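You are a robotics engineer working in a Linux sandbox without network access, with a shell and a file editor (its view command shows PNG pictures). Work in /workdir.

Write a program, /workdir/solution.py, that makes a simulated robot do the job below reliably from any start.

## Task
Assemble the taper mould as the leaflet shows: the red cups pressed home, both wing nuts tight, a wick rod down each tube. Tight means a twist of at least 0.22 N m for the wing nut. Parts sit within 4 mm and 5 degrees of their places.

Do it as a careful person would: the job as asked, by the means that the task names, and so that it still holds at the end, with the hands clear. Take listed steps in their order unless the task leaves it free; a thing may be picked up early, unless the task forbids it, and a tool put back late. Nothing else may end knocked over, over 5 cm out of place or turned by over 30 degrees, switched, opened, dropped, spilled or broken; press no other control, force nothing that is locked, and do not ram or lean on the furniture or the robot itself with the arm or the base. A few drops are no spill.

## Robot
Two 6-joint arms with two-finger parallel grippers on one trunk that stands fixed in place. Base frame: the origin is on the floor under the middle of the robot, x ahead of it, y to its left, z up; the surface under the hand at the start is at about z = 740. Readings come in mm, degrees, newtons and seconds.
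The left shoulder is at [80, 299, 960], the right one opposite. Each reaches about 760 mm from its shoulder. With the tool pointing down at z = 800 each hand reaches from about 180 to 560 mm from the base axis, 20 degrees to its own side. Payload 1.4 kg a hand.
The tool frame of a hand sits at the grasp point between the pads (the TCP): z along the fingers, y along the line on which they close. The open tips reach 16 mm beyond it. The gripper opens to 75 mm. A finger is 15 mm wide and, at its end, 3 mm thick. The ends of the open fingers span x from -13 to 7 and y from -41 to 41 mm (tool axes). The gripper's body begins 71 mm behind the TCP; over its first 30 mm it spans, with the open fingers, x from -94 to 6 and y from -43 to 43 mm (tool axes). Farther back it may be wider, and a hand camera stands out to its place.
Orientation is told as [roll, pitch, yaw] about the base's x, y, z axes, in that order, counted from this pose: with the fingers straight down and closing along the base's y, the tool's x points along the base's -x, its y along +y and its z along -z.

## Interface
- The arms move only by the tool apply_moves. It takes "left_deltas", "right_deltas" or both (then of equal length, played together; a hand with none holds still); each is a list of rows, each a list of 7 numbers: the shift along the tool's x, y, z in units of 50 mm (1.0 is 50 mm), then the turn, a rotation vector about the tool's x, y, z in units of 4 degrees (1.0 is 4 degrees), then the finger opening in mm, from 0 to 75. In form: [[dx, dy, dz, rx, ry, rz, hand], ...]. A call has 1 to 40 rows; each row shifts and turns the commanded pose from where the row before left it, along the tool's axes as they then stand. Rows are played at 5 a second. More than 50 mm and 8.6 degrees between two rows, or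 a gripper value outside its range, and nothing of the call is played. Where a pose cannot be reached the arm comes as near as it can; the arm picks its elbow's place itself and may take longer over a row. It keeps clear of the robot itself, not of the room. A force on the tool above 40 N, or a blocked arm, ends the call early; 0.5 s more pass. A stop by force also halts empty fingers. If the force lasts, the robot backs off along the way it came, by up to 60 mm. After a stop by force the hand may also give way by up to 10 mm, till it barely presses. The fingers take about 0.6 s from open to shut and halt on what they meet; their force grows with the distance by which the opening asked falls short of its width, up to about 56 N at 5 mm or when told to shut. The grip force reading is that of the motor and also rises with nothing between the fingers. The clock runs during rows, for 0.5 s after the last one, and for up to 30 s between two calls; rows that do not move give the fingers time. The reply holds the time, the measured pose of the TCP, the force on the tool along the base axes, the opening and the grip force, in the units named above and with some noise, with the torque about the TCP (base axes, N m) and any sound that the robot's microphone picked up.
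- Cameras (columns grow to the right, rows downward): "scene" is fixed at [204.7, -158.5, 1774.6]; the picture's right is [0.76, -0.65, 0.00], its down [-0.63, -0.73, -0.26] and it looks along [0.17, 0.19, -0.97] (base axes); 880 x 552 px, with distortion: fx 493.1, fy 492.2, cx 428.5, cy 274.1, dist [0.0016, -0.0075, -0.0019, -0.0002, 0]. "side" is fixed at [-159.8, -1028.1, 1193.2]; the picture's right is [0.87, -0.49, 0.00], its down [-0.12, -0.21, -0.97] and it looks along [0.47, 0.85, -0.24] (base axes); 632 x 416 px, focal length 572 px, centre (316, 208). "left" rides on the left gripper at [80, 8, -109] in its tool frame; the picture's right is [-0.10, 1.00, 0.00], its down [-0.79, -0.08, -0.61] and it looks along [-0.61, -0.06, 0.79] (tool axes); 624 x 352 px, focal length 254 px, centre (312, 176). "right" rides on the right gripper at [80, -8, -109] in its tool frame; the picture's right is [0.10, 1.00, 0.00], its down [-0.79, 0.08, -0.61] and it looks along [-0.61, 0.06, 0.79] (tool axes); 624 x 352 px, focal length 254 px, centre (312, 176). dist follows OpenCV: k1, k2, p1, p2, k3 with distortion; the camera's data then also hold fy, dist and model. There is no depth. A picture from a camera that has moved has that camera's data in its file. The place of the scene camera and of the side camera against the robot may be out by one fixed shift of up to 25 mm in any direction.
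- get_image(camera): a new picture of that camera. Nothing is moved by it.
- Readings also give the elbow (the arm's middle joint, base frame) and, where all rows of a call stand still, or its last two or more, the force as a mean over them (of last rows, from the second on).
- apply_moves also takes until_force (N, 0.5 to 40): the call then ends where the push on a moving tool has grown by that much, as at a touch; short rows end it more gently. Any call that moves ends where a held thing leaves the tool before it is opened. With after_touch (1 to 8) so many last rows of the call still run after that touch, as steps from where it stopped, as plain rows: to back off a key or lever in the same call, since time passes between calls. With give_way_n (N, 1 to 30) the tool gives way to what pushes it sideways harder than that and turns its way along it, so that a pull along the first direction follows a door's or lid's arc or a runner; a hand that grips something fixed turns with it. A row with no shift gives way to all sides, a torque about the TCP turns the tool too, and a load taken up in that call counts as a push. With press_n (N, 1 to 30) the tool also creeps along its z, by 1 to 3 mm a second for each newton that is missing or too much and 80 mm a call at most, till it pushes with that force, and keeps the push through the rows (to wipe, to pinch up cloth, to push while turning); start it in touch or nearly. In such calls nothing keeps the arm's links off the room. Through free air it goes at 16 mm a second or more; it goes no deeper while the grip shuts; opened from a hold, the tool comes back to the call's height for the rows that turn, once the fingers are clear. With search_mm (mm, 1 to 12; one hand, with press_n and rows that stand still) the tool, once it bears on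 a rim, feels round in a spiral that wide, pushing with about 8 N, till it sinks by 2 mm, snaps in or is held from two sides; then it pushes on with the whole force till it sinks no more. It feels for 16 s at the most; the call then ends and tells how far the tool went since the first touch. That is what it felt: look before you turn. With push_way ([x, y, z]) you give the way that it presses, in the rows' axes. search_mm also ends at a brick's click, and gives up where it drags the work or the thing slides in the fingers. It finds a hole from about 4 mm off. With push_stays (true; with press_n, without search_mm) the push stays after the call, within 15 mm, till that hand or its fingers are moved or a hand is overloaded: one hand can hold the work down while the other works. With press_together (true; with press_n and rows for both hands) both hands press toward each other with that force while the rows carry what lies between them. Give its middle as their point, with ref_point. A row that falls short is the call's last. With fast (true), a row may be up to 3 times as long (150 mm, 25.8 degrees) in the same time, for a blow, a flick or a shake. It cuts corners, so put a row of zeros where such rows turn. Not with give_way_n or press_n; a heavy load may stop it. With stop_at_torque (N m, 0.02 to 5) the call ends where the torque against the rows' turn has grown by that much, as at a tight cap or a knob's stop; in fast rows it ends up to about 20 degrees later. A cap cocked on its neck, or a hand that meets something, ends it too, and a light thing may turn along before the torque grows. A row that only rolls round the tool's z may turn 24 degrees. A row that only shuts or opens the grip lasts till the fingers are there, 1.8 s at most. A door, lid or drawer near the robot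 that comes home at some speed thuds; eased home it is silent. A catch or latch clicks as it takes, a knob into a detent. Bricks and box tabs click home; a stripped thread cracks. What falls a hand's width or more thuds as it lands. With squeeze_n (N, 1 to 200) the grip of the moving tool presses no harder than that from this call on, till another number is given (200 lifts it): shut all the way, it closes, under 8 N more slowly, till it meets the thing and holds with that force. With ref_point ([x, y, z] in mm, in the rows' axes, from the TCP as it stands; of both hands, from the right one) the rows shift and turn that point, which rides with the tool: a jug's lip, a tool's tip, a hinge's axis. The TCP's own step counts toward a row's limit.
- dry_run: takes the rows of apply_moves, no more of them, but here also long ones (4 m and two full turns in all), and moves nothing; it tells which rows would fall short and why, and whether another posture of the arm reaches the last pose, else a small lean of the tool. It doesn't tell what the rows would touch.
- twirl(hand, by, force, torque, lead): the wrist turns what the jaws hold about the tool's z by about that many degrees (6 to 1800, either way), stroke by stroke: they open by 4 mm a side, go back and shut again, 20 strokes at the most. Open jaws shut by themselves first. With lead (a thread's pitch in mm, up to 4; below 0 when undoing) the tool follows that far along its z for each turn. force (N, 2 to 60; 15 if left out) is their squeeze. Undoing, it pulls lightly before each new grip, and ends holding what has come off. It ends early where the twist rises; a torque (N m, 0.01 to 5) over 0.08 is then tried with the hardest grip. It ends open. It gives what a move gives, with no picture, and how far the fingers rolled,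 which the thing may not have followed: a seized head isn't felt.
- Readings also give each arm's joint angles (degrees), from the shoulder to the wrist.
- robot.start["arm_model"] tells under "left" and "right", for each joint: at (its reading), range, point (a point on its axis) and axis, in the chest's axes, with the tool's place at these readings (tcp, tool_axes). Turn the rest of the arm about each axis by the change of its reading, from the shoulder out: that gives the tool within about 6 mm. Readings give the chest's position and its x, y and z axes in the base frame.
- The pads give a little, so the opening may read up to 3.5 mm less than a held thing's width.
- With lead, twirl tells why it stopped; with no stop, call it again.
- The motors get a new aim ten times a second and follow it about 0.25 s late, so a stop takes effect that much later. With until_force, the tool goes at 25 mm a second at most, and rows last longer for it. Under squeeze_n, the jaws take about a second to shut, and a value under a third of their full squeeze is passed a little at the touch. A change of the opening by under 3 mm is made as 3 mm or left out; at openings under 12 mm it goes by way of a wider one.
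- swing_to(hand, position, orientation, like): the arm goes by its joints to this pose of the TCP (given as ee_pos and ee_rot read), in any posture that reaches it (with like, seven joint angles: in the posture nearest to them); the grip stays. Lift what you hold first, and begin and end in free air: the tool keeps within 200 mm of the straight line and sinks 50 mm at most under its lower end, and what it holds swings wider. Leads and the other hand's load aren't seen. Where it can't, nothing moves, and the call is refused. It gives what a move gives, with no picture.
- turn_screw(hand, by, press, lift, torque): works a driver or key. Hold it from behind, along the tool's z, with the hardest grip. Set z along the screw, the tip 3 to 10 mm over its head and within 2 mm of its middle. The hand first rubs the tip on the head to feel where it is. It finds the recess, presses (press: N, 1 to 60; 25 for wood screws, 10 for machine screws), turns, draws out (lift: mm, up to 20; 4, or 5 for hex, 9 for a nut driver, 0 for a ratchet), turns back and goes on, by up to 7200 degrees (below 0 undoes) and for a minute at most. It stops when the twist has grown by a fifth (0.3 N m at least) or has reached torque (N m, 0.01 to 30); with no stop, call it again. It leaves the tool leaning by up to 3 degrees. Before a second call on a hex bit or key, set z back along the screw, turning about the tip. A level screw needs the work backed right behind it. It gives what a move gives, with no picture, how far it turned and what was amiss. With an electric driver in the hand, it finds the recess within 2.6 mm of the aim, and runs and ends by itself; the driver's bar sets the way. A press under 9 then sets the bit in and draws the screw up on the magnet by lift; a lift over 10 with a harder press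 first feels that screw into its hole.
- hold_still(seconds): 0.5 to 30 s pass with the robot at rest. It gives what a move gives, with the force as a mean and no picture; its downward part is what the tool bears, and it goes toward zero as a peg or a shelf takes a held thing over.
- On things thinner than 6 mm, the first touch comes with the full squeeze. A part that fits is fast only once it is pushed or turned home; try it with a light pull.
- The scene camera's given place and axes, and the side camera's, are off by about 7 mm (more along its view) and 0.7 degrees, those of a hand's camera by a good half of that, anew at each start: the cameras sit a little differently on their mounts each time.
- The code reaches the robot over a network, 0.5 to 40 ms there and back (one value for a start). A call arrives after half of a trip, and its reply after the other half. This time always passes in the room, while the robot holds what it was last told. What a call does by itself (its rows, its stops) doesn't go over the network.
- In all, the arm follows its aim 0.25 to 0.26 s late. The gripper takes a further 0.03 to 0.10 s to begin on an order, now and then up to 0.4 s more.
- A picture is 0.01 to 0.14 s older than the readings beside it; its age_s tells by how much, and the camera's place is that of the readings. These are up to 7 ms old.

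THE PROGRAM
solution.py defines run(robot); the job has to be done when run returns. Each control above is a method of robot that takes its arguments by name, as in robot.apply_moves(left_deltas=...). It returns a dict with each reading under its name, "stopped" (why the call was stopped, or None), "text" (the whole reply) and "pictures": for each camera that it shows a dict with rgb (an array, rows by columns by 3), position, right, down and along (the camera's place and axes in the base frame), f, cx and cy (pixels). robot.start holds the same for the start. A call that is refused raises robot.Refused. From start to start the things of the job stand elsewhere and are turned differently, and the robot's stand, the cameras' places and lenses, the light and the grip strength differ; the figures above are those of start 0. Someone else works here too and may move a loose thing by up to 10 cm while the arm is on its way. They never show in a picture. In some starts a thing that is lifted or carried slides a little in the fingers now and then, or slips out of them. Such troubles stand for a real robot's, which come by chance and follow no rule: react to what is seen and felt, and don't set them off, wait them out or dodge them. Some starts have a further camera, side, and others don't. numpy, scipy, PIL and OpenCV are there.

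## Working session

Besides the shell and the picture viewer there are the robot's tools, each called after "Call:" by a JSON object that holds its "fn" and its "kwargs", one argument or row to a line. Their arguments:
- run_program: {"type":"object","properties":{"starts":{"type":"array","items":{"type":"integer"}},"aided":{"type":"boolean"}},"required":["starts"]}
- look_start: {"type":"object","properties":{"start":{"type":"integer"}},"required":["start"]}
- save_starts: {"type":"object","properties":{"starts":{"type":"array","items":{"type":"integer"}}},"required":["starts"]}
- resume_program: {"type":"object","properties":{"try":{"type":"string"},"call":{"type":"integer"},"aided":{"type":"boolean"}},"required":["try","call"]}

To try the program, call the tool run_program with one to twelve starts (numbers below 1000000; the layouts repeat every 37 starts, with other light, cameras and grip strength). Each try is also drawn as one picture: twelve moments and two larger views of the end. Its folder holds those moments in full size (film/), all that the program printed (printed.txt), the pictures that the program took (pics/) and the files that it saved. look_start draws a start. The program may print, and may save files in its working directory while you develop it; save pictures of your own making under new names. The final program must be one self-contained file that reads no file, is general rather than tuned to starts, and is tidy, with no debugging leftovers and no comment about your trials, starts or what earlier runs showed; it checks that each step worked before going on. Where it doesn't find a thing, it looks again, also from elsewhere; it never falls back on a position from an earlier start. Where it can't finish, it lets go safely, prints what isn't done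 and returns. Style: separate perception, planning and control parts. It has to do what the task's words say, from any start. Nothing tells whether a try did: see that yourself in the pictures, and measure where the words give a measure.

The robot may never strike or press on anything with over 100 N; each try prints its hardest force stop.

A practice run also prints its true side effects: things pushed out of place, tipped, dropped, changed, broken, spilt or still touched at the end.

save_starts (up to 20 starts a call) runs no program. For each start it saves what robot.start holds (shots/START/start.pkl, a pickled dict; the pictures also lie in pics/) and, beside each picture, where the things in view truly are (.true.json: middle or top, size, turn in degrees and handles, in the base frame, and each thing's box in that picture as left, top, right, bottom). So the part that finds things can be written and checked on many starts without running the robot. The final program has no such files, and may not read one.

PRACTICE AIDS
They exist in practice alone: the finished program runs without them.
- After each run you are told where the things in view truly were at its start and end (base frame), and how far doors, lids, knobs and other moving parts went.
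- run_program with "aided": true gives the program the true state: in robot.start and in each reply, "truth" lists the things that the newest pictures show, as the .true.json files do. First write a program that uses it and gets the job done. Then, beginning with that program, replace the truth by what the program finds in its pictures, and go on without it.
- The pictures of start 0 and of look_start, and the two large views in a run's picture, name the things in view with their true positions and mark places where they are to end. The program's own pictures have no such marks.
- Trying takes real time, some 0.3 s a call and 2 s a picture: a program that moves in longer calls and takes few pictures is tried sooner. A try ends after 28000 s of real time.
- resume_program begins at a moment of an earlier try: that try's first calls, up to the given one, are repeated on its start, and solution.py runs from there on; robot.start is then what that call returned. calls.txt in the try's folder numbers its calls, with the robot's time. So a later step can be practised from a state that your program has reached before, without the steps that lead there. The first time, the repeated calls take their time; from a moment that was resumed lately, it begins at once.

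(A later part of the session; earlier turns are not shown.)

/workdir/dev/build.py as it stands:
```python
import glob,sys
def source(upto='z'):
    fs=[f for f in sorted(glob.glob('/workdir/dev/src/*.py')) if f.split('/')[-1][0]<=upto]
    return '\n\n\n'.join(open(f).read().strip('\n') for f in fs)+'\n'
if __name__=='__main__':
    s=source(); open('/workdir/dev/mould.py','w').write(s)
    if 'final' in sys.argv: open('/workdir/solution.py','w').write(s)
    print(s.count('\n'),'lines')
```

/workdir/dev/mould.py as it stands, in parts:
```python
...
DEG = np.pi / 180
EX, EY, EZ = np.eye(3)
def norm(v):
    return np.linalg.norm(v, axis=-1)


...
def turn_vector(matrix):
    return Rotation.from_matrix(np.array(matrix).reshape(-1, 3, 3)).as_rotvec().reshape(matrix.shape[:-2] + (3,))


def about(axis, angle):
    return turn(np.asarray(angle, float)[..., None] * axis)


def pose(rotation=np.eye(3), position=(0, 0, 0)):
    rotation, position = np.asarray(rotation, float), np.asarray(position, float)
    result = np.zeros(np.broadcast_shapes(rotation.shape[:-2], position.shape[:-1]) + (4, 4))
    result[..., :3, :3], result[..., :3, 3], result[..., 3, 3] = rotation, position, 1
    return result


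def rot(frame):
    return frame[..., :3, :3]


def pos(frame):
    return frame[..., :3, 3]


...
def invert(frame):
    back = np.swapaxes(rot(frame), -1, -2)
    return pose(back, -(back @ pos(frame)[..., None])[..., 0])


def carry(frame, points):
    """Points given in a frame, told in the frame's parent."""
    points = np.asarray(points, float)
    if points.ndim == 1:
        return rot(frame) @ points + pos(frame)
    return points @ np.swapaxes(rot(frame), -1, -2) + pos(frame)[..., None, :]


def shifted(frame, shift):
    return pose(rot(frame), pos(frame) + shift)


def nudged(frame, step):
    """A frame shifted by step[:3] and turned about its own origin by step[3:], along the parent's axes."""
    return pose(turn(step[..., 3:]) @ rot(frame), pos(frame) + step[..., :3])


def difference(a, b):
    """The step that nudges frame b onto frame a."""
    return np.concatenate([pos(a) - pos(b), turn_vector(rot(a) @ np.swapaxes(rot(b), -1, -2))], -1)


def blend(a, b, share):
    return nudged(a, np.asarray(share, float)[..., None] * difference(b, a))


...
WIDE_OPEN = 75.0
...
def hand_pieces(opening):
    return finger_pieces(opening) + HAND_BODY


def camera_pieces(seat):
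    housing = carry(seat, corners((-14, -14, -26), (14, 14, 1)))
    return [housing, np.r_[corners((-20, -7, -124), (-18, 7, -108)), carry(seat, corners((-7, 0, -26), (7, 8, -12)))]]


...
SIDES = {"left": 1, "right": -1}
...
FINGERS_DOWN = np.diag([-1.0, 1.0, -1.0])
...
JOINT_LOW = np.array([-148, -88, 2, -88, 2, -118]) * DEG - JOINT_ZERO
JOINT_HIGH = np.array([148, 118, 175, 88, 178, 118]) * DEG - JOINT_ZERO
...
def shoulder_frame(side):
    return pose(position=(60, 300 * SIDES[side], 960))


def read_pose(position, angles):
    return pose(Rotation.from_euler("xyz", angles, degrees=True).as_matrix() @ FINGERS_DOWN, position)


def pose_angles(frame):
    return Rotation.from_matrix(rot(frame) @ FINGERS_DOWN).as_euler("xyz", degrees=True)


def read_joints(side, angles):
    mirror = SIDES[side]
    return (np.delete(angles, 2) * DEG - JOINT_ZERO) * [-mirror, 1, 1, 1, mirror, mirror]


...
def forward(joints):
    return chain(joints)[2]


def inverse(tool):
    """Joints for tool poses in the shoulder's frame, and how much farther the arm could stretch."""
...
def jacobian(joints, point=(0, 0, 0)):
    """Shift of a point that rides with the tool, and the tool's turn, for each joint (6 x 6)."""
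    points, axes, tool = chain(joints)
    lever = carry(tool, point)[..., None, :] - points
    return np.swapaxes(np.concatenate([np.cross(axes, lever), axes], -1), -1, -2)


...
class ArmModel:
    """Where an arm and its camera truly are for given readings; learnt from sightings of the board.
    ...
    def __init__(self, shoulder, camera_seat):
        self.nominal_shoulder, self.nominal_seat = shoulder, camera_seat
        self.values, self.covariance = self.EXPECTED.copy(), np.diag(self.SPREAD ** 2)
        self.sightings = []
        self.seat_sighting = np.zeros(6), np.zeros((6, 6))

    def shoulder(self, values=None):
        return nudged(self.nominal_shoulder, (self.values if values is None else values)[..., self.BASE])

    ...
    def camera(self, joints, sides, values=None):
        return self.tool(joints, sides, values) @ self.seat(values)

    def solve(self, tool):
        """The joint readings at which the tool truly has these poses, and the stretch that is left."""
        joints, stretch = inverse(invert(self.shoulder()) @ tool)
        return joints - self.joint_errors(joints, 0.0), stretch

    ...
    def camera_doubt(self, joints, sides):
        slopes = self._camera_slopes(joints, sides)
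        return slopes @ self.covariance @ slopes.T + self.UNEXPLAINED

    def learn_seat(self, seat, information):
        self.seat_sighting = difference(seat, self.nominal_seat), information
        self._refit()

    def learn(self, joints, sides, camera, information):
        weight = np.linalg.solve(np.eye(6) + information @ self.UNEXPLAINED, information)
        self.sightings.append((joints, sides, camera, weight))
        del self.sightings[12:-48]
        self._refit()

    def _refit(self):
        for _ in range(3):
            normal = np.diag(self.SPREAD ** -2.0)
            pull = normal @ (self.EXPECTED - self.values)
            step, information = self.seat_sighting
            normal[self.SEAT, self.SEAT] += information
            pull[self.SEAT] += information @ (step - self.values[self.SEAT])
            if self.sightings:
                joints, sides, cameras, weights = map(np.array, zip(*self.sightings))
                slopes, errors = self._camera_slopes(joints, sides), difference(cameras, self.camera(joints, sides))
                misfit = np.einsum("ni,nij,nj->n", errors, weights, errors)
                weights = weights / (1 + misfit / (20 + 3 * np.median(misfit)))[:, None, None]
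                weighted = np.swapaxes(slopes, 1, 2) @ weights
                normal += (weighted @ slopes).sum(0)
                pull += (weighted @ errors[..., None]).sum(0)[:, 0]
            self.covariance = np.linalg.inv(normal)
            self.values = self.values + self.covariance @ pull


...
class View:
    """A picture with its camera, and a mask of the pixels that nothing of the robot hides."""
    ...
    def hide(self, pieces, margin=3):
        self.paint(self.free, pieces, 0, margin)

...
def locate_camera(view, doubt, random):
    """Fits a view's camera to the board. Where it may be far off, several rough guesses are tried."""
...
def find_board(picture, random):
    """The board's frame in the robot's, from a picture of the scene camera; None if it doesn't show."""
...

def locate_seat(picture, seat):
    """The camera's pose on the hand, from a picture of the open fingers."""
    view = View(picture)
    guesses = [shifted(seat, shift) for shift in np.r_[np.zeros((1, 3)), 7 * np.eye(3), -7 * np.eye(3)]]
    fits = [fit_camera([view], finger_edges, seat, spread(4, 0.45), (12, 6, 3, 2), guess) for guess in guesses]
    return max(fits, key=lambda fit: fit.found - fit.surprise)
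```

```bash
cd /workdir; cat > dev/src/m_arm.py <<'E'
# ======================================================================================================
# Control: one arm
# ======================================================================================================

JOINT_STIFFNESS = np.array([80, 80, 80, 10, 10, 10]) * 1e3
JOINT_DRAG = np.array([0.25, 0.7, 0.6, 0.45, 0.42, 0.44]) * DEG
ROWS_PER_CALL = 40


class Interrupted(Exception):
    """A move didn't end as planned."""


class Arm:
    """Moves one arm by its joints, keeps track of what it was last told, and learns where it truly is."""

    def __init__(self, robot, side, board, random):
        self.robot, self.side, self.random = robot, side, random
        self._read(robot.start)
        self.command, self.command_known = self.joints, False
        self.opening, self.bias = WIDE_OPEN, np.zeros(6)
        picture = robot.start["pictures"][side]
        seat = invert(shoulder_frame(side) @ forward(self.joints)) @ View(picture).camera
        self.model = ArmModel(invert(board) @ shoulder_frame(side), seat)

    def _read(self, reply):
        def reading(name):
            return np.array(reply[f"{self.side}_{name}"], float)

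        joints = read_joints(self.side, reading("joint angles"))
        reported = invert(shoulder_frame(self.side)) @ read_pose(reading("ee_pos"), reading("ee_rot"))
        weights = 1 / np.r_[np.full(3, 0.12), np.full(3, 0.08 * DEG)]
        slopes, gap = jacobian(joints) * weights[:, None], difference(reported, forward(joints)) * weights
        self.joints = joints + np.linalg.solve(slopes.T @ slopes + np.eye(6) / (0.07 * DEG) ** 2, slopes.T @ gap)
        self.force, self.moment = reading("wrist_force"), reading("moment")
        self.width, self.grip_force, self.reply = float(reading("gripper_width")), reading("finger_force"), reply

    @property
    def play_sides(self):
        return np.tanh((self.command - self.joints) / (0.15 * DEG))

    @property
    def tool(self):
        return self.model.tool(self.joints, self.play_sides)

    def play(self, commands, opening=None, **options):
        """Plays one row for each commanded joint vector. Gives the reason if the robot stopped it early."""
        self.opening = self.opening if opening is None else float(np.clip(opening, 0, WIDE_OPEN))
        for first in range(0, len(commands), ROWS_PER_CALL):
            batch = np.array(commands[first:first + ROWS_PER_CALL])
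            frames = forward(np.r_[self.command[None], batch])
            steps = invert(frames[:-1]) @ frames[1:]
            rows = np.c_[pos(steps) / 50, turn_vector(rot(steps)) / (4 * DEG), np.full(len(batch), self.opening)]
            self._read(self.robot.apply_moves(**{f"{self.side}_deltas": rows.round(6).tolist()}, **options))
            self.command = batch[-1]
            if self.reply["stopped"]:
                self.command, self.command_known = self.joints, False
                return self.reply["stopped"]
        return None

    def rest(self, rows=1, opening=None, **options):
        return self.play([self.command] * rows, opening, **options)

    def anchor(self):
        """Tells the robot the present pose outright, so that the rows start from a known one. In free air only."""
        frame = shoulder_frame(self.side) @ forward(self.joints)
        joints = self.joints
        try:
            self._read(self.robot.swing_to(hand=self.side, position=pos(frame).tolist(),
                                           orientation=pose_angles(frame).tolist()))
        except self.robot.Refused:
            return
        self.command, self.command_known = joints, not self.reply["stopped"]

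    def paced(self, path, speed):
        """Rows along a path of joint vectors, eased at both ends, at about this many mm for each row."""
        path = np.r_[self.command[None], path]
        frames = forward(path)
        steps = difference(frames[1:], frames[:-1])
        lengths = np.max([norm(steps[:, :3]), 290 * norm(steps[:, 3:]), 290 * abs(np.diff(path, axis=0)).max(1)], 0)
        run = np.r_[0, np.cumsum(lengths + 1e-6)]
        count = int(run[-1] / speed) + 2
        pace = np.minimum(1, np.minimum(np.arange(count) + 1, count - np.arange(count)) / 2.5)
        stations = np.cumsum(pace) / pace.sum() * run[-1]
        return np.stack([np.interp(stations, run, column) for column in path.T], 1)

    def follow(self, path, speed=30.0, opening=None, **options):
        """Moves along a path of joint readings, leading each joint by what its friction holds it back."""
        path = np.r_[self.joints[None], path]
        lead, leads = self.command - self.joints - self.bias, []
        for step in np.diff(path, axis=0):
            lead = np.clip(lead + 3 * step, -JOINT_DRAG, JOINT_DRAG)
            leads.append(lead)
        return self.play(self.paced(path[1:] + self.bias + leads, speed), opening, **options)

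    def line(self, goal, start=None):
        """The joint readings along a straight way of the tool."""
        start = self.tool if start is None else start
        step = difference(goal, start)
        count = int(max(norm(step[:3]), 290 * norm(step[3:])) / 8) + 1
        return self.model.solve(blend(start, goal, np.arange(1, count + 1) / count))[0]

    def look(self, hiding=()):
        """Takes a picture with the hand's camera and finds from the board where the camera truly was."""
        reply = self.robot.get_image(camera=self.side)
        self._read(reply)
        view = View(reply["pictures"][self.side])
        if self.width > WIDE_OPEN - 1 and len(self.model.seat_sightings) < 6:
            fit = locate_seat(reply["pictures"][self.side], self.model.nominal_seat)
            if fit.share > 0.6:
                self.model.learn_seat(fit.frame, fit.information)
        view.camera = self.model.seat()
        view.hide(hand_pieces(self.width), 5)
        view.camera = self.model.camera(self.joints, self.play_sides)
        view.hide(hiding)
        fit = locate_camera(view, self.model.camera_doubt(self.joints, self.play_sides), self.random)
        view.located = fit.found > 50 and fit.share > 0.45 and fit.surprise < 60
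        if view.located:
            self.model.learn(self.joints, self.play_sides, fit.frame, fit.information)
            view.camera = fit.frame
        view.tool, view.fit = view.camera @ invert(self.model.seat()), fit
        return view
E
python3 - <<'E'
p='/workdir/dev/src/c_kinematics.py'; s=open(p).read()
s=s.replace("""        self.sightings = []
        self.seat_sighting = np.zeros(6), np.zeros((6, 6))
""","""        self.sightings, self.seat_sightings = [], []
""")
s=s.replace("""        self.seat_sighting = difference(seat, self.nominal_seat), information
""","""        self.seat_sightings.append((seat, information))
""")
s=s.replace("""            step, information = self.seat_sighting
            normal[self.SEAT, self.SEAT] += information
            pull[self.SEAT] += information @ (step - self.values[self.SEAT])
""","""            for seat, information in self.seat_sightings:
                weight = information / len(self.seat_sightings)
                normal[self.SEAT, self.SEAT] += weight
                pull[self.SEAT] += weight @ difference(seat, self.seat())
""")
open(p,'w').write(s)
E
python3 dev/build.py
cat > dev/ex2.py <<'E'
import sys,pickle,time,json
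sys.path.insert(0,'/workdir/dev')
from mould import *
np.set_printoptions(precision=2,suppress=True,linewidth=200)
def orient(arm,p,tilt=0,roll=0,lean=0):
    d=np.array(p,float)-pos(arm.model.shoulder()); az=np.arctan2(d[1],d[0])
    return pose(about(EZ,az)@about(EY,-tilt*DEG)@about(EX,lean*DEG)@about(EZ,roll*DEG)@FINGERS_DOWN,p)
def down(p,yaw=0,tilt=0): return pose(about(EZ,yaw*DEG)@about(EY,-tilt*DEG)@FINGERS_DOWN,p)
def go(arm,T,speed=30,opening=None,line=True,**kw):
    q,st=arm.model.solve(T)
    if st<3 or (q<JOINT_LOW).any() or (q>JOINT_HIGH).any(): raise RuntimeError(f'unreachable {pos(T)} {st} {q/DEG}')
    path=arm.line(T) if line else np.linspace(arm.joints,q,12)[1:]
    r=arm.follow(path,speed,opening,**kw)
    if r: print('STOP',r,arm.force)
    return r
PARK=np.array([75,-10,0,0,0,0])*DEG
def park(arm): arm.follow(np.linspace(arm.joints,PARK*[SIDES[arm.side],1,1,1,1,1],12)[1:],35)
VIEWS=[]
def look(arm,tag='',**kw):
    v=arm.look(**kw); v.tag=tag; v.side=arm.side; v.width=arm.width; v.joints=arm.joints; v.command=arm.command; VIEWS.append(v); return v
def setup(robot,sides=('left','right'),pr=True):
    rng=np.random.default_rng(0); B=find_board(robot.start['pictures']['scene'],rng)
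    A={s:Arm(robot,s,B,rng) for s in SIDES}
    for a in A.values(): a.anchor(); park(a)
    for s in sides:
        a=A[s]; m=SIDES[s]
        for p,t,r in(((-60,260*m,960),0,0),((-20,260*m,960),0,-90*m),((-20,200*m,950),5,80*m),((-40,60*m,950),10,0),((-20,60*m,940),15,-60*m),((-60,0,930),25,50*m),((-40,150*m,920),0,10*m)):
            go(a,orient(a,p,t,r),line=False); c=a.model.camera(a.joints,a.play_sides); v=look(a,'cal')
            if pr: print(s,v.located,v.fit.found,v.fit.sought,round(v.fit.surprise),difference(v.camera,c)[:3])
        park(a)
    return A
def save(A,name='state.pkl'):
    D={s:{k:v for k,v in a.__dict__.items() if k not in('robot','reply')} for s,a in A.items()}
    pickle.dump((D,VIEWS),open(name,'wb'))
def load(robot,path):
    D,_=pickle.load(open(path,'rb')); A={}
    for s,d in D.items(): a=A[s]=Arm.__new__(Arm); a.__dict__.update(d); a.robot=robot
    return A
E
cat > solution.py <<'E'
import sys
sys.path.insert(0,'/workdir/dev')
from ex2 import *
def run(robot):
    A=setup(robot,('left',)); a=A['left']; rng=np.random.default_rng(1); log=[]
    for k in range(36):
        p=np.array([rng.uniform(-60,40),rng.uniform(-40,250),905]); T=orient(a,p,rng.uniform(10,30),rng.uniform(-50,50))
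        go(a,shifted(T,[rng.uniform(-20,20),rng.uniform(-20,20),40]),line=False)
        q=a.model.solve(T)[0]; go(a,T,10); L=[('arrive',a.command,a.joints)]
        amp,n=((1.5,8),(2.2,8),(2.2,14),(3,14),(1.8,20),(1.3,14))[k%6]
        for it in range(3):
            w=np.linspace(amp,.6,n)*(-1.)**np.arange(n)
            a.play(list(q+w[:,None]*JOINT_DRAG*[1.6,1,1,1,1,1]*[1,1,-1,1,1,1])+[q]); L.append(('dither',a.command,a.joints))
        for it in range(3):
            T=shifted(T,[0,0,-3]); go(a,T,1.); L.append(('down',a.command,a.joints,a.model.solve(T)[0]))
        log.append((k,q,L))
    pickle.dump(log,open('log.pkl','wb')); save(A)
E
```

```text
830 lines
```

Call:
{"fn": "run_program", "kwargs": {
  "starts": [10]
}}

```text
start 10: the program crashed; ended at 12 s after 6 calls; force stops 0; side effects: none; picture: runs/008_start10/film.png
truly, at the start (base frame, mm): mould tube middle [316.0, 139.0, 794.0], turned -107.0 degrees; wick rod middle [364.0, -289.0, 810.0], turned -90.0 degrees; mould tube middle [420.0, 390.0, 794.0], turned 165.0 degrees; wick rod middle [434.0, -290.0, 810.0], turned -90.0 degrees; mould tube middle [327.0, 198.0, 794.0], turned -40.0 degrees; wick rod middle [504.0, -290.0, 810.0], turned -90.0 degrees; mould tube middle [467.0, 391.0, 794.0], turned -138.0 degrees; wick rod middle [576.0, -290.0, 810.0], turned -90.0 degrees; guide plate middle [587.0, 30.0, 771.0], turned -90.0 degrees; tip cup middle [326.0, 260.0, 768.0], turned -70.0 degrees; tip cup middle [371.0, -63.0, 768.0], turned -24.0 degrees; tip cup middle [616.0, 292.0, 768.0], turned -66.0 degrees; tip cup middle [363.0, 81.0, 768.0], turned -9.0 degrees; wing nut middle [435.0, -241.0, 760.0], turned 135.0 degrees; wing nut middle [504.0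, -230.0, 760.0], turned 17.0 degrees; mould base middle [460.0, 30.0, 812.0], turned -90.0 degrees
truly, at the end (base frame, mm): mould tube middle [316.0, 139.0, 794.0], turned -107.0 degrees; wick rod middle [364.0, -289.0, 810.0], turned -90.0 degrees; mould tube middle [420.0, 390.0, 794.0], turned 165.0 degrees; wick rod middle [434.0, -290.0, 810.0], turned -90.0 degrees; mould tube middle [327.0, 198.0, 794.0], turned -40.0 degrees; wick rod middle [504.0, -290.0, 810.0], turned -90.0 degrees; mould tube middle [467.0, 391.0, 794.0], turned -138.0 degrees; wick rod middle [576.0, -290.0, 810.0], turned -90.0 degrees; guide plate middle [587.0, 30.0, 771.0], turned -90.0 degrees; tip cup middle [326.0, 260.0, 768.0], turned -70.0 degrees; tip cup middle [371.0, -63.0, 768.0], turned -24.0 degrees; tip cup middle [616.0, 292.0, 768.0], turned -66.0 degrees; tip cup middle [363.0, 81.0, 768.0], turned -9.0 degrees; wing nut middle [435.0, -241.0, 760.0], turned 135.0 degrees; wing nut middle [504.0, -230.0, 760.0], turned 17.0 degrees; mould base middle [460.0, 30.0, 812.0], turned -90.0 degrees
Traceback (most recent call last):
  File "solution.py", line 5, in run
    A=setup(robot,('left',)); a=A['left']; rng=np.random.default_rng(1); log=[]
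  File "/workdir/dev/ex2.py", line 28, in setup
    go(a,orient(a,p,t,r),line=False); c=a.model.camera(a.joints,a.play_sides); v=look(a,'cal')
                                                                                 ~~~~^^^^^^^^^
  File "/workdir/dev/ex2.py", line 20, in look
    v=arm.look(**kw); v.tag=tag; v.side=arm.side; v.width=arm.width; v.joints=arm.joints; v.command=arm.command; VIEWS.append(v); return v
  File "/workdir/dev/mould.py", line 814, in look
    self._read(reply)
    ~~~~~~~~~~^^^^^^^
  File "/workdir/dev/mould.py", line 738, in _read
    joints = read_joints(self.side, reading("joint angles"))
                                    ~~~~~~~^^^^^^^^^^^^^^^^
  File "/workdir/dev/mould.py", line 736, in reading
    return np.array(reply[f"{self.side}_{name}"], float)
                    ~~~~~^^^^^^^^^^^^^^^^^^^^^^^
KeyError: 'left_joint angles'
```

```bash
cd /workdir; cat > tmp/v.py <<'E'
import sys;sys.path.insert(0,'/workdir/dev')
import pickle
from mould import *
np.set_printoptions(precision=4,suppress=True,linewidth=200)
for s in (0,1):
  rec=pickle.load(open(f'runs/004_start{s}/rec.pkl','rb'))
  for side in SIDES:
    S=[];D=[]
    for r in rec:
        if r['cam']!=side: continue
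        T=read_pose(r['st'][side+'_ee_pos'],r['st'][side+'_ee_rot']); S.append(invert(T)@View(r['pic']).camera)
        D.append(difference(T,shoulder_frame(side)@forward(read_joints(side,np.array(r['st'][side+'_joint angles'])))))
    S=np.array(S); d=difference(S,S[0]); m=nudged(S[0],np.median(d,0)); print(side,pos(m),turn_vector(rot(m)),d.std(0)*[1,1,1,57,57,57],np.mean(D,0),np.std(D,0))
print(rot(m))
E
python3 tmp/v.py
```

```text
left [  79.9443    7.2187 -109.4131] [-0.4972 -0.5468  1.6025] [0.4999 0.4248 0.2555 0.0488 0.075  0.0302] [ 0.0596  0.0428  0.0208 -0.0001 -0.0003 -0.0003] [0.2135 0.221  0.2294 0.0007 0.001  0.0009]
right [  79.9296   -7.8306 -109.1942] [-0.5343 -0.4841  1.4165] [0.2322 0.1999 0.1312 0.0574 0.0641 0.0416] [-0.0062 -0.0165  0.0134  0.0001  0.      0.    ] [0.2106 0.2221 0.2493 0.0007 0.0009 0.0009]
left [  79.5095    8.4366 -109.2634] [-0.4981 -0.546   1.6019] [0.5214 0.4681 0.211  0.054  0.097  0.038 ] [-0.0527  0.0342  0.0297 -0.0001  0.0001 -0.0001] [0.2364 0.2684 0.2559 0.0007 0.0013 0.001 ]
right [  80.1466   -7.6314 -109.1581] [-0.5357 -0.4835  1.4154] [0.2407 0.2396 0.1872 0.0673 0.0956 0.0333] [ 0.016   0.0107  0.0277  0.     -0.0002  0.0001] [0.2101 0.2635 0.2158 0.0007 0.0008 0.001 ]
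[[ 0.0977 -0.7863 -0.6101]
 [ 0.9952  0.0763  0.0611]
 [-0.0015 -0.6131  0.79  ]]
```

```bash
cd /workdir; python3 - <<'E'
p='/workdir/dev/src/m_arm.py'; s=open(p).read()
s=s.replace("""        reply = self.robot.get_image(camera=self.side)
        self._read(reply)
        view = View(reply["pictures"][self.side])
""","""        picture = self.robot.get_image(camera=self.side)["pictures"][self.side]
        view = View(picture)
""").replace('locate_seat(reply["pictures"][self.side], ','locate_seat(picture, ')
open(p,'w').write(s)
E
python3 dev/build.py
```

```text
829 lines
```

Call:
{"fn": "run_program", "kwargs": {
  "starts": [10]
}}

```text
start 10: the program ran to its end; ended at 771 s after 307 calls; force stops 0; side effects: none; picture: runs/009_start10/film.png
truly, at the start (base frame, mm): mould tube middle [316.0, 139.0, 794.0], turned -107.0 degrees; wick rod middle [364.0, -289.0, 810.0], turned -90.0 degrees; mould tube middle [420.0, 390.0, 794.0], turned 165.0 degrees; wick rod middle [434.0, -290.0, 810.0], turned -90.0 degrees; mould tube middle [327.0, 198.0, 794.0], turned -40.0 degrees; wick rod middle [504.0, -290.0, 810.0], turned -90.0 degrees; mould tube middle [467.0, 391.0, 794.0], turned -138.0 degrees; wick rod middle [576.0, -290.0, 810.0], turned -90.0 degrees; guide plate middle [587.0, 30.0, 771.0], turned -90.0 degrees; tip cup middle [326.0, 260.0, 768.0], turned -70.0 degrees; tip cup middle [371.0, -63.0, 768.0], turned -24.0 degrees; tip cup middle [616.0, 292.0, 768.0], turned -66.0 degrees; tip cup middle [363.0, 81.0, 768.0], turned -9.0 degrees; wing nut middle [435.0, -241.0, 760.0], turned 135.0 degrees; wing nut middle [504.0, -230.0, 760.0], turned 17.0 degrees; mould base middle [460.0, 30.0, 812.0],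 turned -90.0 degrees
truly, at the end (base frame, mm): mould tube middle [316.0, 139.0, 794.0], turned -107.0 degrees; wick rod middle [364.0, -289.0, 810.0], turned -90.0 degrees; mould tube middle [420.0, 390.0, 794.0], turned 165.0 degrees; wick rod middle [434.0, -290.0, 810.0], turned -90.0 degrees; mould tube middle [327.0, 198.0, 794.0], turned -40.0 degrees; wick rod middle [504.0, -290.0, 810.0], turned -90.0 degrees; mould tube middle [467.0, 391.0, 794.0], turned -138.0 degrees; wick rod middle [576.0, -290.0, 810.0], turned -90.0 degrees; guide plate middle [587.0, 30.0, 771.0], turned -90.0 degrees; tip cup middle [326.0, 260.0, 768.0], turned -70.0 degrees; tip cup middle [371.0, -63.0, 768.0], turned -24.0 degrees; tip cup middle [616.0, 292.0, 768.0], turned -66.0 degrees; tip cup middle [363.0, 81.0, 768.0], turned -9.0 degrees; wing nut middle [435.0, -241.0, 760.0], turned 135.0 degrees; wing nut middle [504.0, -230.0, 760.0], turned 17.0 degrees; mould base middle [460.0, 30.0, 812.0], turned -90.0 degrees
left True 329 362 3 [14.11  3.16  1.66]
left True 361 376 1 [-0.23  0.07 -0.64]
left True 131 145 1 [-0.2   0.08 -0.61]
left True 325 394 2 [0.91 0.21 1.69]
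left True 353 401 2 [ 0.05 -0.63 -0.17]
left True 303 387 3 [0.5  0.13 0.28]
left True 347 391 1 [-0.01 -0.36 -0.05]
```

```bash
cd /workdir; cat > tmp/v.py <<'E'
import sys;sys.path.insert(0,'/workdir/dev')
import pickle
from mould import *
np.set_printoptions(precision=2,suppress=True,linewidth=200)
log=pickle.load(open(sys.argv[1]+'/log.pkl','rb'))
def err(q,j): return difference(forward(j),forward(q))[:3]
E=np.array([err(q,L[0][2]) for k,q,L in log]); print('arrive rms',np.sqrt((E**2).mean(0)),'mean',E.mean(0))
print('lag',np.array([(L[0][1]-L[0][2])/DEG for k,q,L in log])[:8])
for m in range(6):
    E=np.array([[err(q,l[2]) for l in L[1:4]] for k,q,L in log if k%6==m]); J=np.array([[(l[2]-q)/DEG for l in L[1:4]] for k,q,L in log if k%6==m])
    print(m,'rms',np.sqrt((E**2).mean((0,1))),'rep',E.std(1,ddof=1).mean(0),'J mean',J.mean((0,1)),'sd',J.std((0,1)))
for i in(4,5,6):
    E=np.array([err(L[i][3],L[i][2]) for k,q,L in log]); print('down rms',np.sqrt((E**2).mean(0)),E.mean(0))
E
python3 tmp/v.py runs/009_start10
```

```text
arrive rms [0.87 2.12 1.69] mean [ 0.42  1.84 -1.34]
lag [[ 0.14  0.25  0.69 -0.52  0.34 -0.14]
 [-0.35 -1.12  0.77 -0.48  0.42  0.18]
 [ 0.31  0.17  0.86 -0.64 -0.35 -0.4 ]
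 [-0.48  0.37  0.82 -0.65  0.52  0.68]
 [-0.36  0.36  0.85 -0.45  0.75  0.67]
 [-0.48  0.37  1.18 -0.84  0.48  0.67]
 [-0.49  0.52  0.41 -0.27  0.49  0.54]
 [-0.47  0.38  0.9  -0.56  0.57  0.54]]
0 rms [0.82 2.3  2.11] rep [0.37 0.4  0.47] J mean [ 0.31  0.17  0.16 -0.09 -0.21 -0.18] sd [0.2  0.11 0.18 0.21 0.13 0.16]
1 rms [1.21 2.19 2.58] rep [0.43 0.4  0.46] J mean [ 0.33  0.26  0.08 -0.1  -0.26 -0.13] sd [0.14 0.16 0.24 0.17 0.09 0.11]
2 rms [1.18 1.92 2.17] rep [0.35 0.41 0.5 ] J mean [ 0.31  0.3   0.04 -0.12 -0.29 -0.18] sd [0.17 0.24 0.27 0.17 0.14 0.09]
3 rms [0.94 2.24 1.66] rep [0.43 0.53 0.53] J mean [ 0.35  0.07  0.16 -0.02 -0.29 -0.22] sd [0.09 0.18 0.18 0.15 0.09 0.1 ]
4 rms [0.98 1.6  2.18] rep [0.33 0.5  0.35] J mean [ 0.31  0.26  0.03 -0.08 -0.27 -0.21] sd [0.1  0.17 0.22 0.21 0.16 0.07]
5 rms [0.91 1.72 1.52] rep [0.31 0.3  0.33] J mean [ 0.33  0.2   0.03 -0.1  -0.28 -0.19] sd [0.07 0.15 0.18 0.16 0.1  0.07]
down rms [0.92 1.22 1.24] [ 0.45  0.96 -0.52]
down rms [0.77 1.35 1.56] [ 0.04  1.13 -0.96]
down rms [0.87 1.35 1.59] [ 0.14  1.19 -0.83]
```

```bash
cd /workdir; for d in runs/004_start* runs/009_start10; do echo $d $(tail -1 $d/calls.txt); stat -c '%w | %y' $d $d/pics $d/printed.txt | cut -c12-19,47-60; ls -l --time-style=full-iso $d/pics | awk 'NR==2{print $7} END{print $7}'; done; head -12 runs/009_start10/calls.txt; cat >> tmp/v.py <<'E'
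D=np.array([difference(forward(l[2]),forward(q)) for k,q,L in log for l in L[1:4]]); P=np.array([pos(forward(q)) for k,q,L in log for l in L[1:4]])
print(D.mean(0)*[1,1,1,57.3,57.3,57.3],D.std(0)*[1,1,1,57.3,57.3,57.3]); print(D.reshape(6,-1,6).mean(1)*[1,1,1,57.3,57.3,57.3])
E
python3 tmp/v.py runs/009_start10 | tail -7; python3 -c "
import pickle;s=pickle.load(open('shots/10/start.pkl','rb'));print(s['left_ee_pos'],s['left_ee_rot'])"
```

```text
runs/004_start0 186 242.5 s apply_moves
11:00:0428 11:05:08.31
11:00:0428 11:04:51.17
11:00:0428 11:00:04.71
00:00:00.000000000
00:00:00.000000000
runs/004_start1 186 242.6 s apply_moves
11:00:0228 11:05:10.80
11:00:0328 11:04:53.76
11:00:0328 11:00:03.21
00:00:00.000000000
00:00:00.000000000
runs/004_start2 186 246.2 s apply_moves
11:00:0728 11:05:17.28
11:00:0728 11:05:01.59
11:00:0728 11:00:07.38
00:00:00.000000000
00:00:00.000000000
runs/004_start3 186 240.1 s apply_moves
11:00:0528 11:05:00.60
11:00:0628 11:04:43.95
11:00:0628 11:00:06.37
00:00:00.000000000
00:00:00.000000000
runs/009_start10 307 770.9 s apply_moves
11:52:2928 12:06:41.97
11:52:2928 11:53:08.73
11:52:2928 11:53:08.77
00:00:00.000000000
00:00:00.000000000
1 1.1 s swing_to
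2 4.4 s apply_moves
3 5.1 s swing_to
4 8.1 s apply_moves
5 11.8 s apply_moves
6 11.8 s get_image
7 16.1 s apply_moves
8 16.1 s get_image
9 22.5 s apply_moves
10 22.6 s get_image
11 27.0 s apply_moves
12 27.0 s get_image
[ 0.55  1.74 -1.85 -0.08  0.26  0.05] [0.86 1.01 0.93 0.11 0.13 0.12]
[[ 0.67  0.46 -1.99  0.01  0.22 -0.07]
 [ 1.25  1.13 -2.1  -0.09  0.18 -0.03]
 [ 0.57  1.76 -2.42 -0.09  0.24  0.13]
 [ 0.9   2.39 -2.1  -0.11  0.3   0.06]
 [ 0.    2.35 -1.58 -0.13  0.33  0.11]
 [-0.11  2.38 -0.91 -0.07  0.28  0.09]]
[330.4, 219.3, 988.6] [0.3, -0.5, 0.0]
```

```bash
cd /workdir
python3 - <<'E'
p='/workdir/dev/src/m_arm.py'; s=open(p).read()
s=s.replace("""            batch = np.array(commands[first:first + ROWS_PER_CALL])
            frames = forward(np.r_[self.command[None], batch])
            steps = invert(frames[:-1]) @ frames[1:]
            rows = np.c_[pos(steps) / 50, turn_vector(rot(steps)) / (4 * DEG), np.full(len(batch), self.opening)]
            self._read(self.robot.apply_moves(**{f"{self.side}_deltas": rows.round(6).tolist()}, **options))
            self.command = batch[-1]
""","""            rows, frame = [], forward(self.command)
            for goal in forward(np.array(commands[first:first + ROWS_PER_CALL])):
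                row = (difference(invert(frame) @ goal, np.eye(4)) / ROW_UNITS).round(3)
                frame = frame @ nudged(np.eye(4), row * ROW_UNITS)
                rows.append([*row.tolist(), self.opening])
            self._read(self.robot.apply_moves(**{f"{self.side}_deltas": rows}, **options))
            self.command = inverse(frame)[0]
""").replace("ROWS_PER_CALL = 40\n","""ROWS_PER_CALL = 40
ROW_UNITS = np.array([50, 50, 50, 4 * DEG, 4 * DEG, 4 * DEG])
SHAKE = JOINT_DRAG * (1.6, 1, -1, 1, 1, 1)
""")
s=s.replace("""    def line(self""","""    def shake(self, joints, rows=7, opening=None):
        \"\"\"Rocks the joints round these readings, less and less, so that their friction leaves them there.\"\"\"
        swings = np.r_[np.linspace(1.5, 0.6, rows) * (-1.0) ** np.arange(rows), 0]
        return self.play(joints + self.bias + swings[:, None] * SHAKE, opening)

    def settle(self, goal, point=(0, 0, 0), tolerance=0.8, tries=4):
        \"\"\"Brings a point that rides with the tool to its place at the goal pose. Gives the miss that is left.\"\"\"
        joints = self.model.solve(goal)[0]
        for attempt in range(tries):
            self.shake(joints)
            self.bias = self.bias + (joints - self.joints) * (0.8 if attempt == 0 else 0.6)
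            miss = carry(self.tool, point) - carry(goal, point)
            if norm(miss * (1, 1, 0.5)) < tolerance:
                break
        return miss

    def line(self""")
open(p,'w').write(s)
E
python3 dev/build.py
cat >> dev/ex2.py <<'E'
def things(robot,name,cam='scene'):
    T=robot.get_image(camera=cam)['truth']; T=T['things'] if isinstance(T,dict) else T
    b=BASEPOS[0]
    return [(np.array(t['centre'])-b,t['yaw'],t['tilt']) for t in T if name in t['name']]
BASEPOS=[None]
def init_truth(robot):
    T=robot.start['truth']; T=T['things'] if isinstance(T,dict) else T
    c=[t for t in T if t['name']=='guide plate'][0]['centre']; BASEPOS[0]=np.array([c[0]-127,c[1],0.]); return BASEPOS[0]
def near(L,p): return min(L,key=lambda t:norm(t[0]-p))
def rep(a,tag,T=None):
    t=a.tool; e='' if T is None else f'err {difference(t,T)[:3]} {difference(t,T)[3:]/DEG}'
    snd=[l for l in a.reply['text'].split('\n') if 'sound' in l or 'click' in l or 'heard' in l]
    print(f"{a.reply['t']:.0f} {tag} tcp {pos(t)} {e} F {a.force} M {a.moment} w {a.width} g {a.grip_force} {a.reply['stopped'] or ''} {snd or ''}",flush=True)
def up(a,h,speed=15,opening=None):
    return go(a,shifted(a.tool,[0,0,h]),speed,opening)
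E
cat > solution.py <<'E'
import sys
sys.path.insert(0,'/workdir/dev')
from ex2 import *
def pick(robot,a,T,op,h=45,sq=200):
    go(a,shifted(T,[0,0,935-T[2,3]]),opening=op,line=False); look(a,'over'); go(a,shifted(T,[0,0,h]),20); look(a,'hover')
def cuptube(robot):
    A=setup(robot,('left',),False); a=A['left']
    for name,p,sy,zt,op in(('cup',[-97,51,768],78,785,52),('cup',[-134,230,768],26,785,52),('tube',[-133,168,794],78,833,44),('tube',[-144,109,794],26,833,44)):
        for it in range(3):
            p=near(things(robot,name,'scene' if it==0 and 0 else 'left') or [(np.array(p),)],p)[0] if it else np.array(p)
            T=orient(a,[p[0],p[1],zt],0,0); T=T@pose(position=(2,0,0))
            pick(robot,a,T,op); p2=near(things(robot,name,'left'),p)[0]
            if norm(p2-p)<3: break
            print('moved',p,p2); up(a,100)
        go(a,T,10); a.settle(T,tolerance=1.5,tries=2); look(a,'pre'); rep(a,'pre',T); a.rest(1,0); rep(a,'shut',T); G=a.tool
        part=pose(position=p2); inh=invert(G)@part; inh[1,3]=0
        go(a,shifted(T,[0,0,925-zt+(45 if name=='tube' else 0)]),20); rep(a,'lifted'); look(a,'held'); print(near(things(robot,name,'left'),carry(a.tool,pos(inh))),carry(a.tool,pos(inh)))
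        zc=767+15 if name=='cup' else 767+18+41
        P=orient(a,[0,sy,0],0,0); P=shifted(P,np.array([0,sy,zc])-carry(P,pos(inh))); d=13 if name=='cup' else 15
        go(a,shifted(P,[0,0,130]),line=False); go(a,shifted(P,[0,0,d+5]),15); look(a,'above')
        m=a.settle(shifted(P,[0,0,d]),pos(inh)+[0,0,15 if name=='cup' else 41]); rep(a,f'settled {m}',P); look(a,'settled')
        q0=a.command
        for dz in(d-4,d-8,d-12,-4,-10):
            go(a,shifted(P,[0,0,dz]),2) if dz>0 else a.play([a.model.solve(shifted(P,[0,0,z]))[0]+a.bias for z in(dz+3,dz,dz)]); rep(a,f'dz {dz}',P)
        look(a,'in'); print(near(things(robot,name,'left'),[0,sy,zc]))
        for n in((8,15,22,30) if name=='cup' else (8,15)):
            a.rest(8,press_n=n); rep(a,f'press {n}',P); print(near(things(robot,name,'left'),[0,sy,zc]))
        print(a.reply['text'][-600:])
        a.command=a.joints; a.rest(3,op); rep(a,'open',P); look(a,'open'); 
        a.play([a.model.solve(shifted(P,[0,0,z]))[0] for z in(10,25,45,70,100,130)]); rep(a,'left',shifted(P,[0,0,130])); a.anchor(); look(a,'after'); print(near(things(robot,name,'left'),[0,sy,zc]))
        save(A)
def platerod(robot):
    A=setup(robot,('right',),False); a=A['right']
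    T=down([127,0,781],90,0); T=pose(about(EX,12*DEG)@rot(T),pos(T))
    pick(robot,a,T,62); print(things(robot,'plate','right')); go(a,T,10); a.settle(T,tolerance=1.5,tries=2); look(a,'pre'); a.rest(1,0); rep(a,'shut',T)
    inh=invert(a.tool)@pose(position=(127,0,771)); 
    go(a,shifted(T,[0,0,120]),15); rep(a,'lifted'); look(a,'held'); print(things(robot,'plate','right'),pos(a.tool@inh))
    P=pose(position=(0,0,849))@invert(inh); go(a,shifted(P,[0,0,50]),15); go(a,shifted(P,[0,0,33]),8); look(a,'above'); m=a.settle(shifted(P,[0,0,30])); rep(a,f'settled {m}',P); look(a,'settled'); print(things(robot,'plate','right'))
    for dz in(25,20,14,7,0,-5):
        a.shake(a.model.solve(shifted(P,[0,0,dz]))[0],5); rep(a,f'dz {dz}',P)
    look(a,'in'); print(things(robot,'plate','right')); a.rest(3,62); go(a,shifted(P,[0,0,80]),10); look(a,'after'); print(things(robot,'plate','right'))
    for x in(-96,-26):
        for yaw,tilt in((0,0),(60,10),(-60,10),(0,30)):
            go(a,down([x,-320,900],yaw,tilt),opening=50); look(a,'rod')
    T=down([-26,-320,869],0,0); go(a,shifted(T,[0,0,30])); go(a,T,8); a.settle(T,tolerance=1.5,tries=2); look(a,'pre'); print(things(robot,'rod','right')); a.rest(1,0); rep(a,'shut',T); go(a,shifted(T,[0,0,70]),8); rep(a,'lifted'); look(a,'held'); print(things(robot,'rod','right'))
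    save(A)
def nuts(robot):
    A=setup(robot,('right',),False); a=A['right']
    for p,yaw,tilt in things(robot,'nut','scene'):
        for r,t in((0,0),(-100,0),(100,0),(-50,15),(50,15),(0,30)):
            p=near(things(robot,'nut','right') or [(p,)],p)[0] if r else p
            T=orient(a,p,t,r); T=T@pose(position=(-20,0,-55))
            if (np.concatenate(hand_pieces(75)+camera_pieces(a.model.seat()))@rot(T).T+pos(T))[:,2].min()<780: continue
            go(a,shifted(T,[0,0,110]),line=False); go(a,T,20); v=look(a,'nut'); v.truth=things(robot,'nut','right'); up(a,110,25)
    save(A)
def run(robot):
    b=init_truth(robot)
    {(460,30):cuptube,(410,30):platerod,(410,-70):nuts}[int(b[0]),int(b[1])](robot)
E
python3 -c "
import json
for s in (21,25):
  for t in json.load(open(f'/workdir/shots/{s}/pics/000_scene.true.json'))['things']: print(t['name'][-4:],t['centre'],end=';')
  print()"
```

```text
848 lines
tube [307.0, 32.0, 794.0]; rod [314.0, -290.0, 810.0];tube [302.0, 103.0, 794.0]; rod [384.0, -291.0, 810.0];tube [350.0, 403.0, 794.0]; rod [454.0, -290.0, 810.0];tube [471.0, 233.0, 794.0]; rod [526.0, -290.0, 810.0];late [537.0, 30.0, 771.0]; cup [310.0, 187.0, 768.0]; cup [472.0, 374.0, 768.0]; cup [568.0, 440.0, 756.0]; cup [571.0, 347.0, 768.0]; nut [306.0, -217.0, 760.0]; nut [364.0, -210.0, 760.0];base [410.0, 30.0, 812.0];
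tube [299.0, 108.0, 794.0]; rod [314.0, -390.0, 810.0];tube [446.0, 152.0, 794.0]; rod [384.0, -391.0, 810.0];tube [219.0, 115.0, 752.0]; rod [454.0, -390.0, 810.0];tube [546.0, 273.0, 794.0]; rod [526.0, -390.0, 810.0];late [537.0, -70.0, 771.0]; cup [316.0, 17.0, 768.0]; cup [319.0, -129.0, 768.0]; cup [228.0, -4.0, 756.0]; cup [383.0, 151.0, 768.0]; nut [358.0, -327.0, 760.0]; nut [428.0, -319.0, 760.0];base [410.0, -70.0, 812.0];
```

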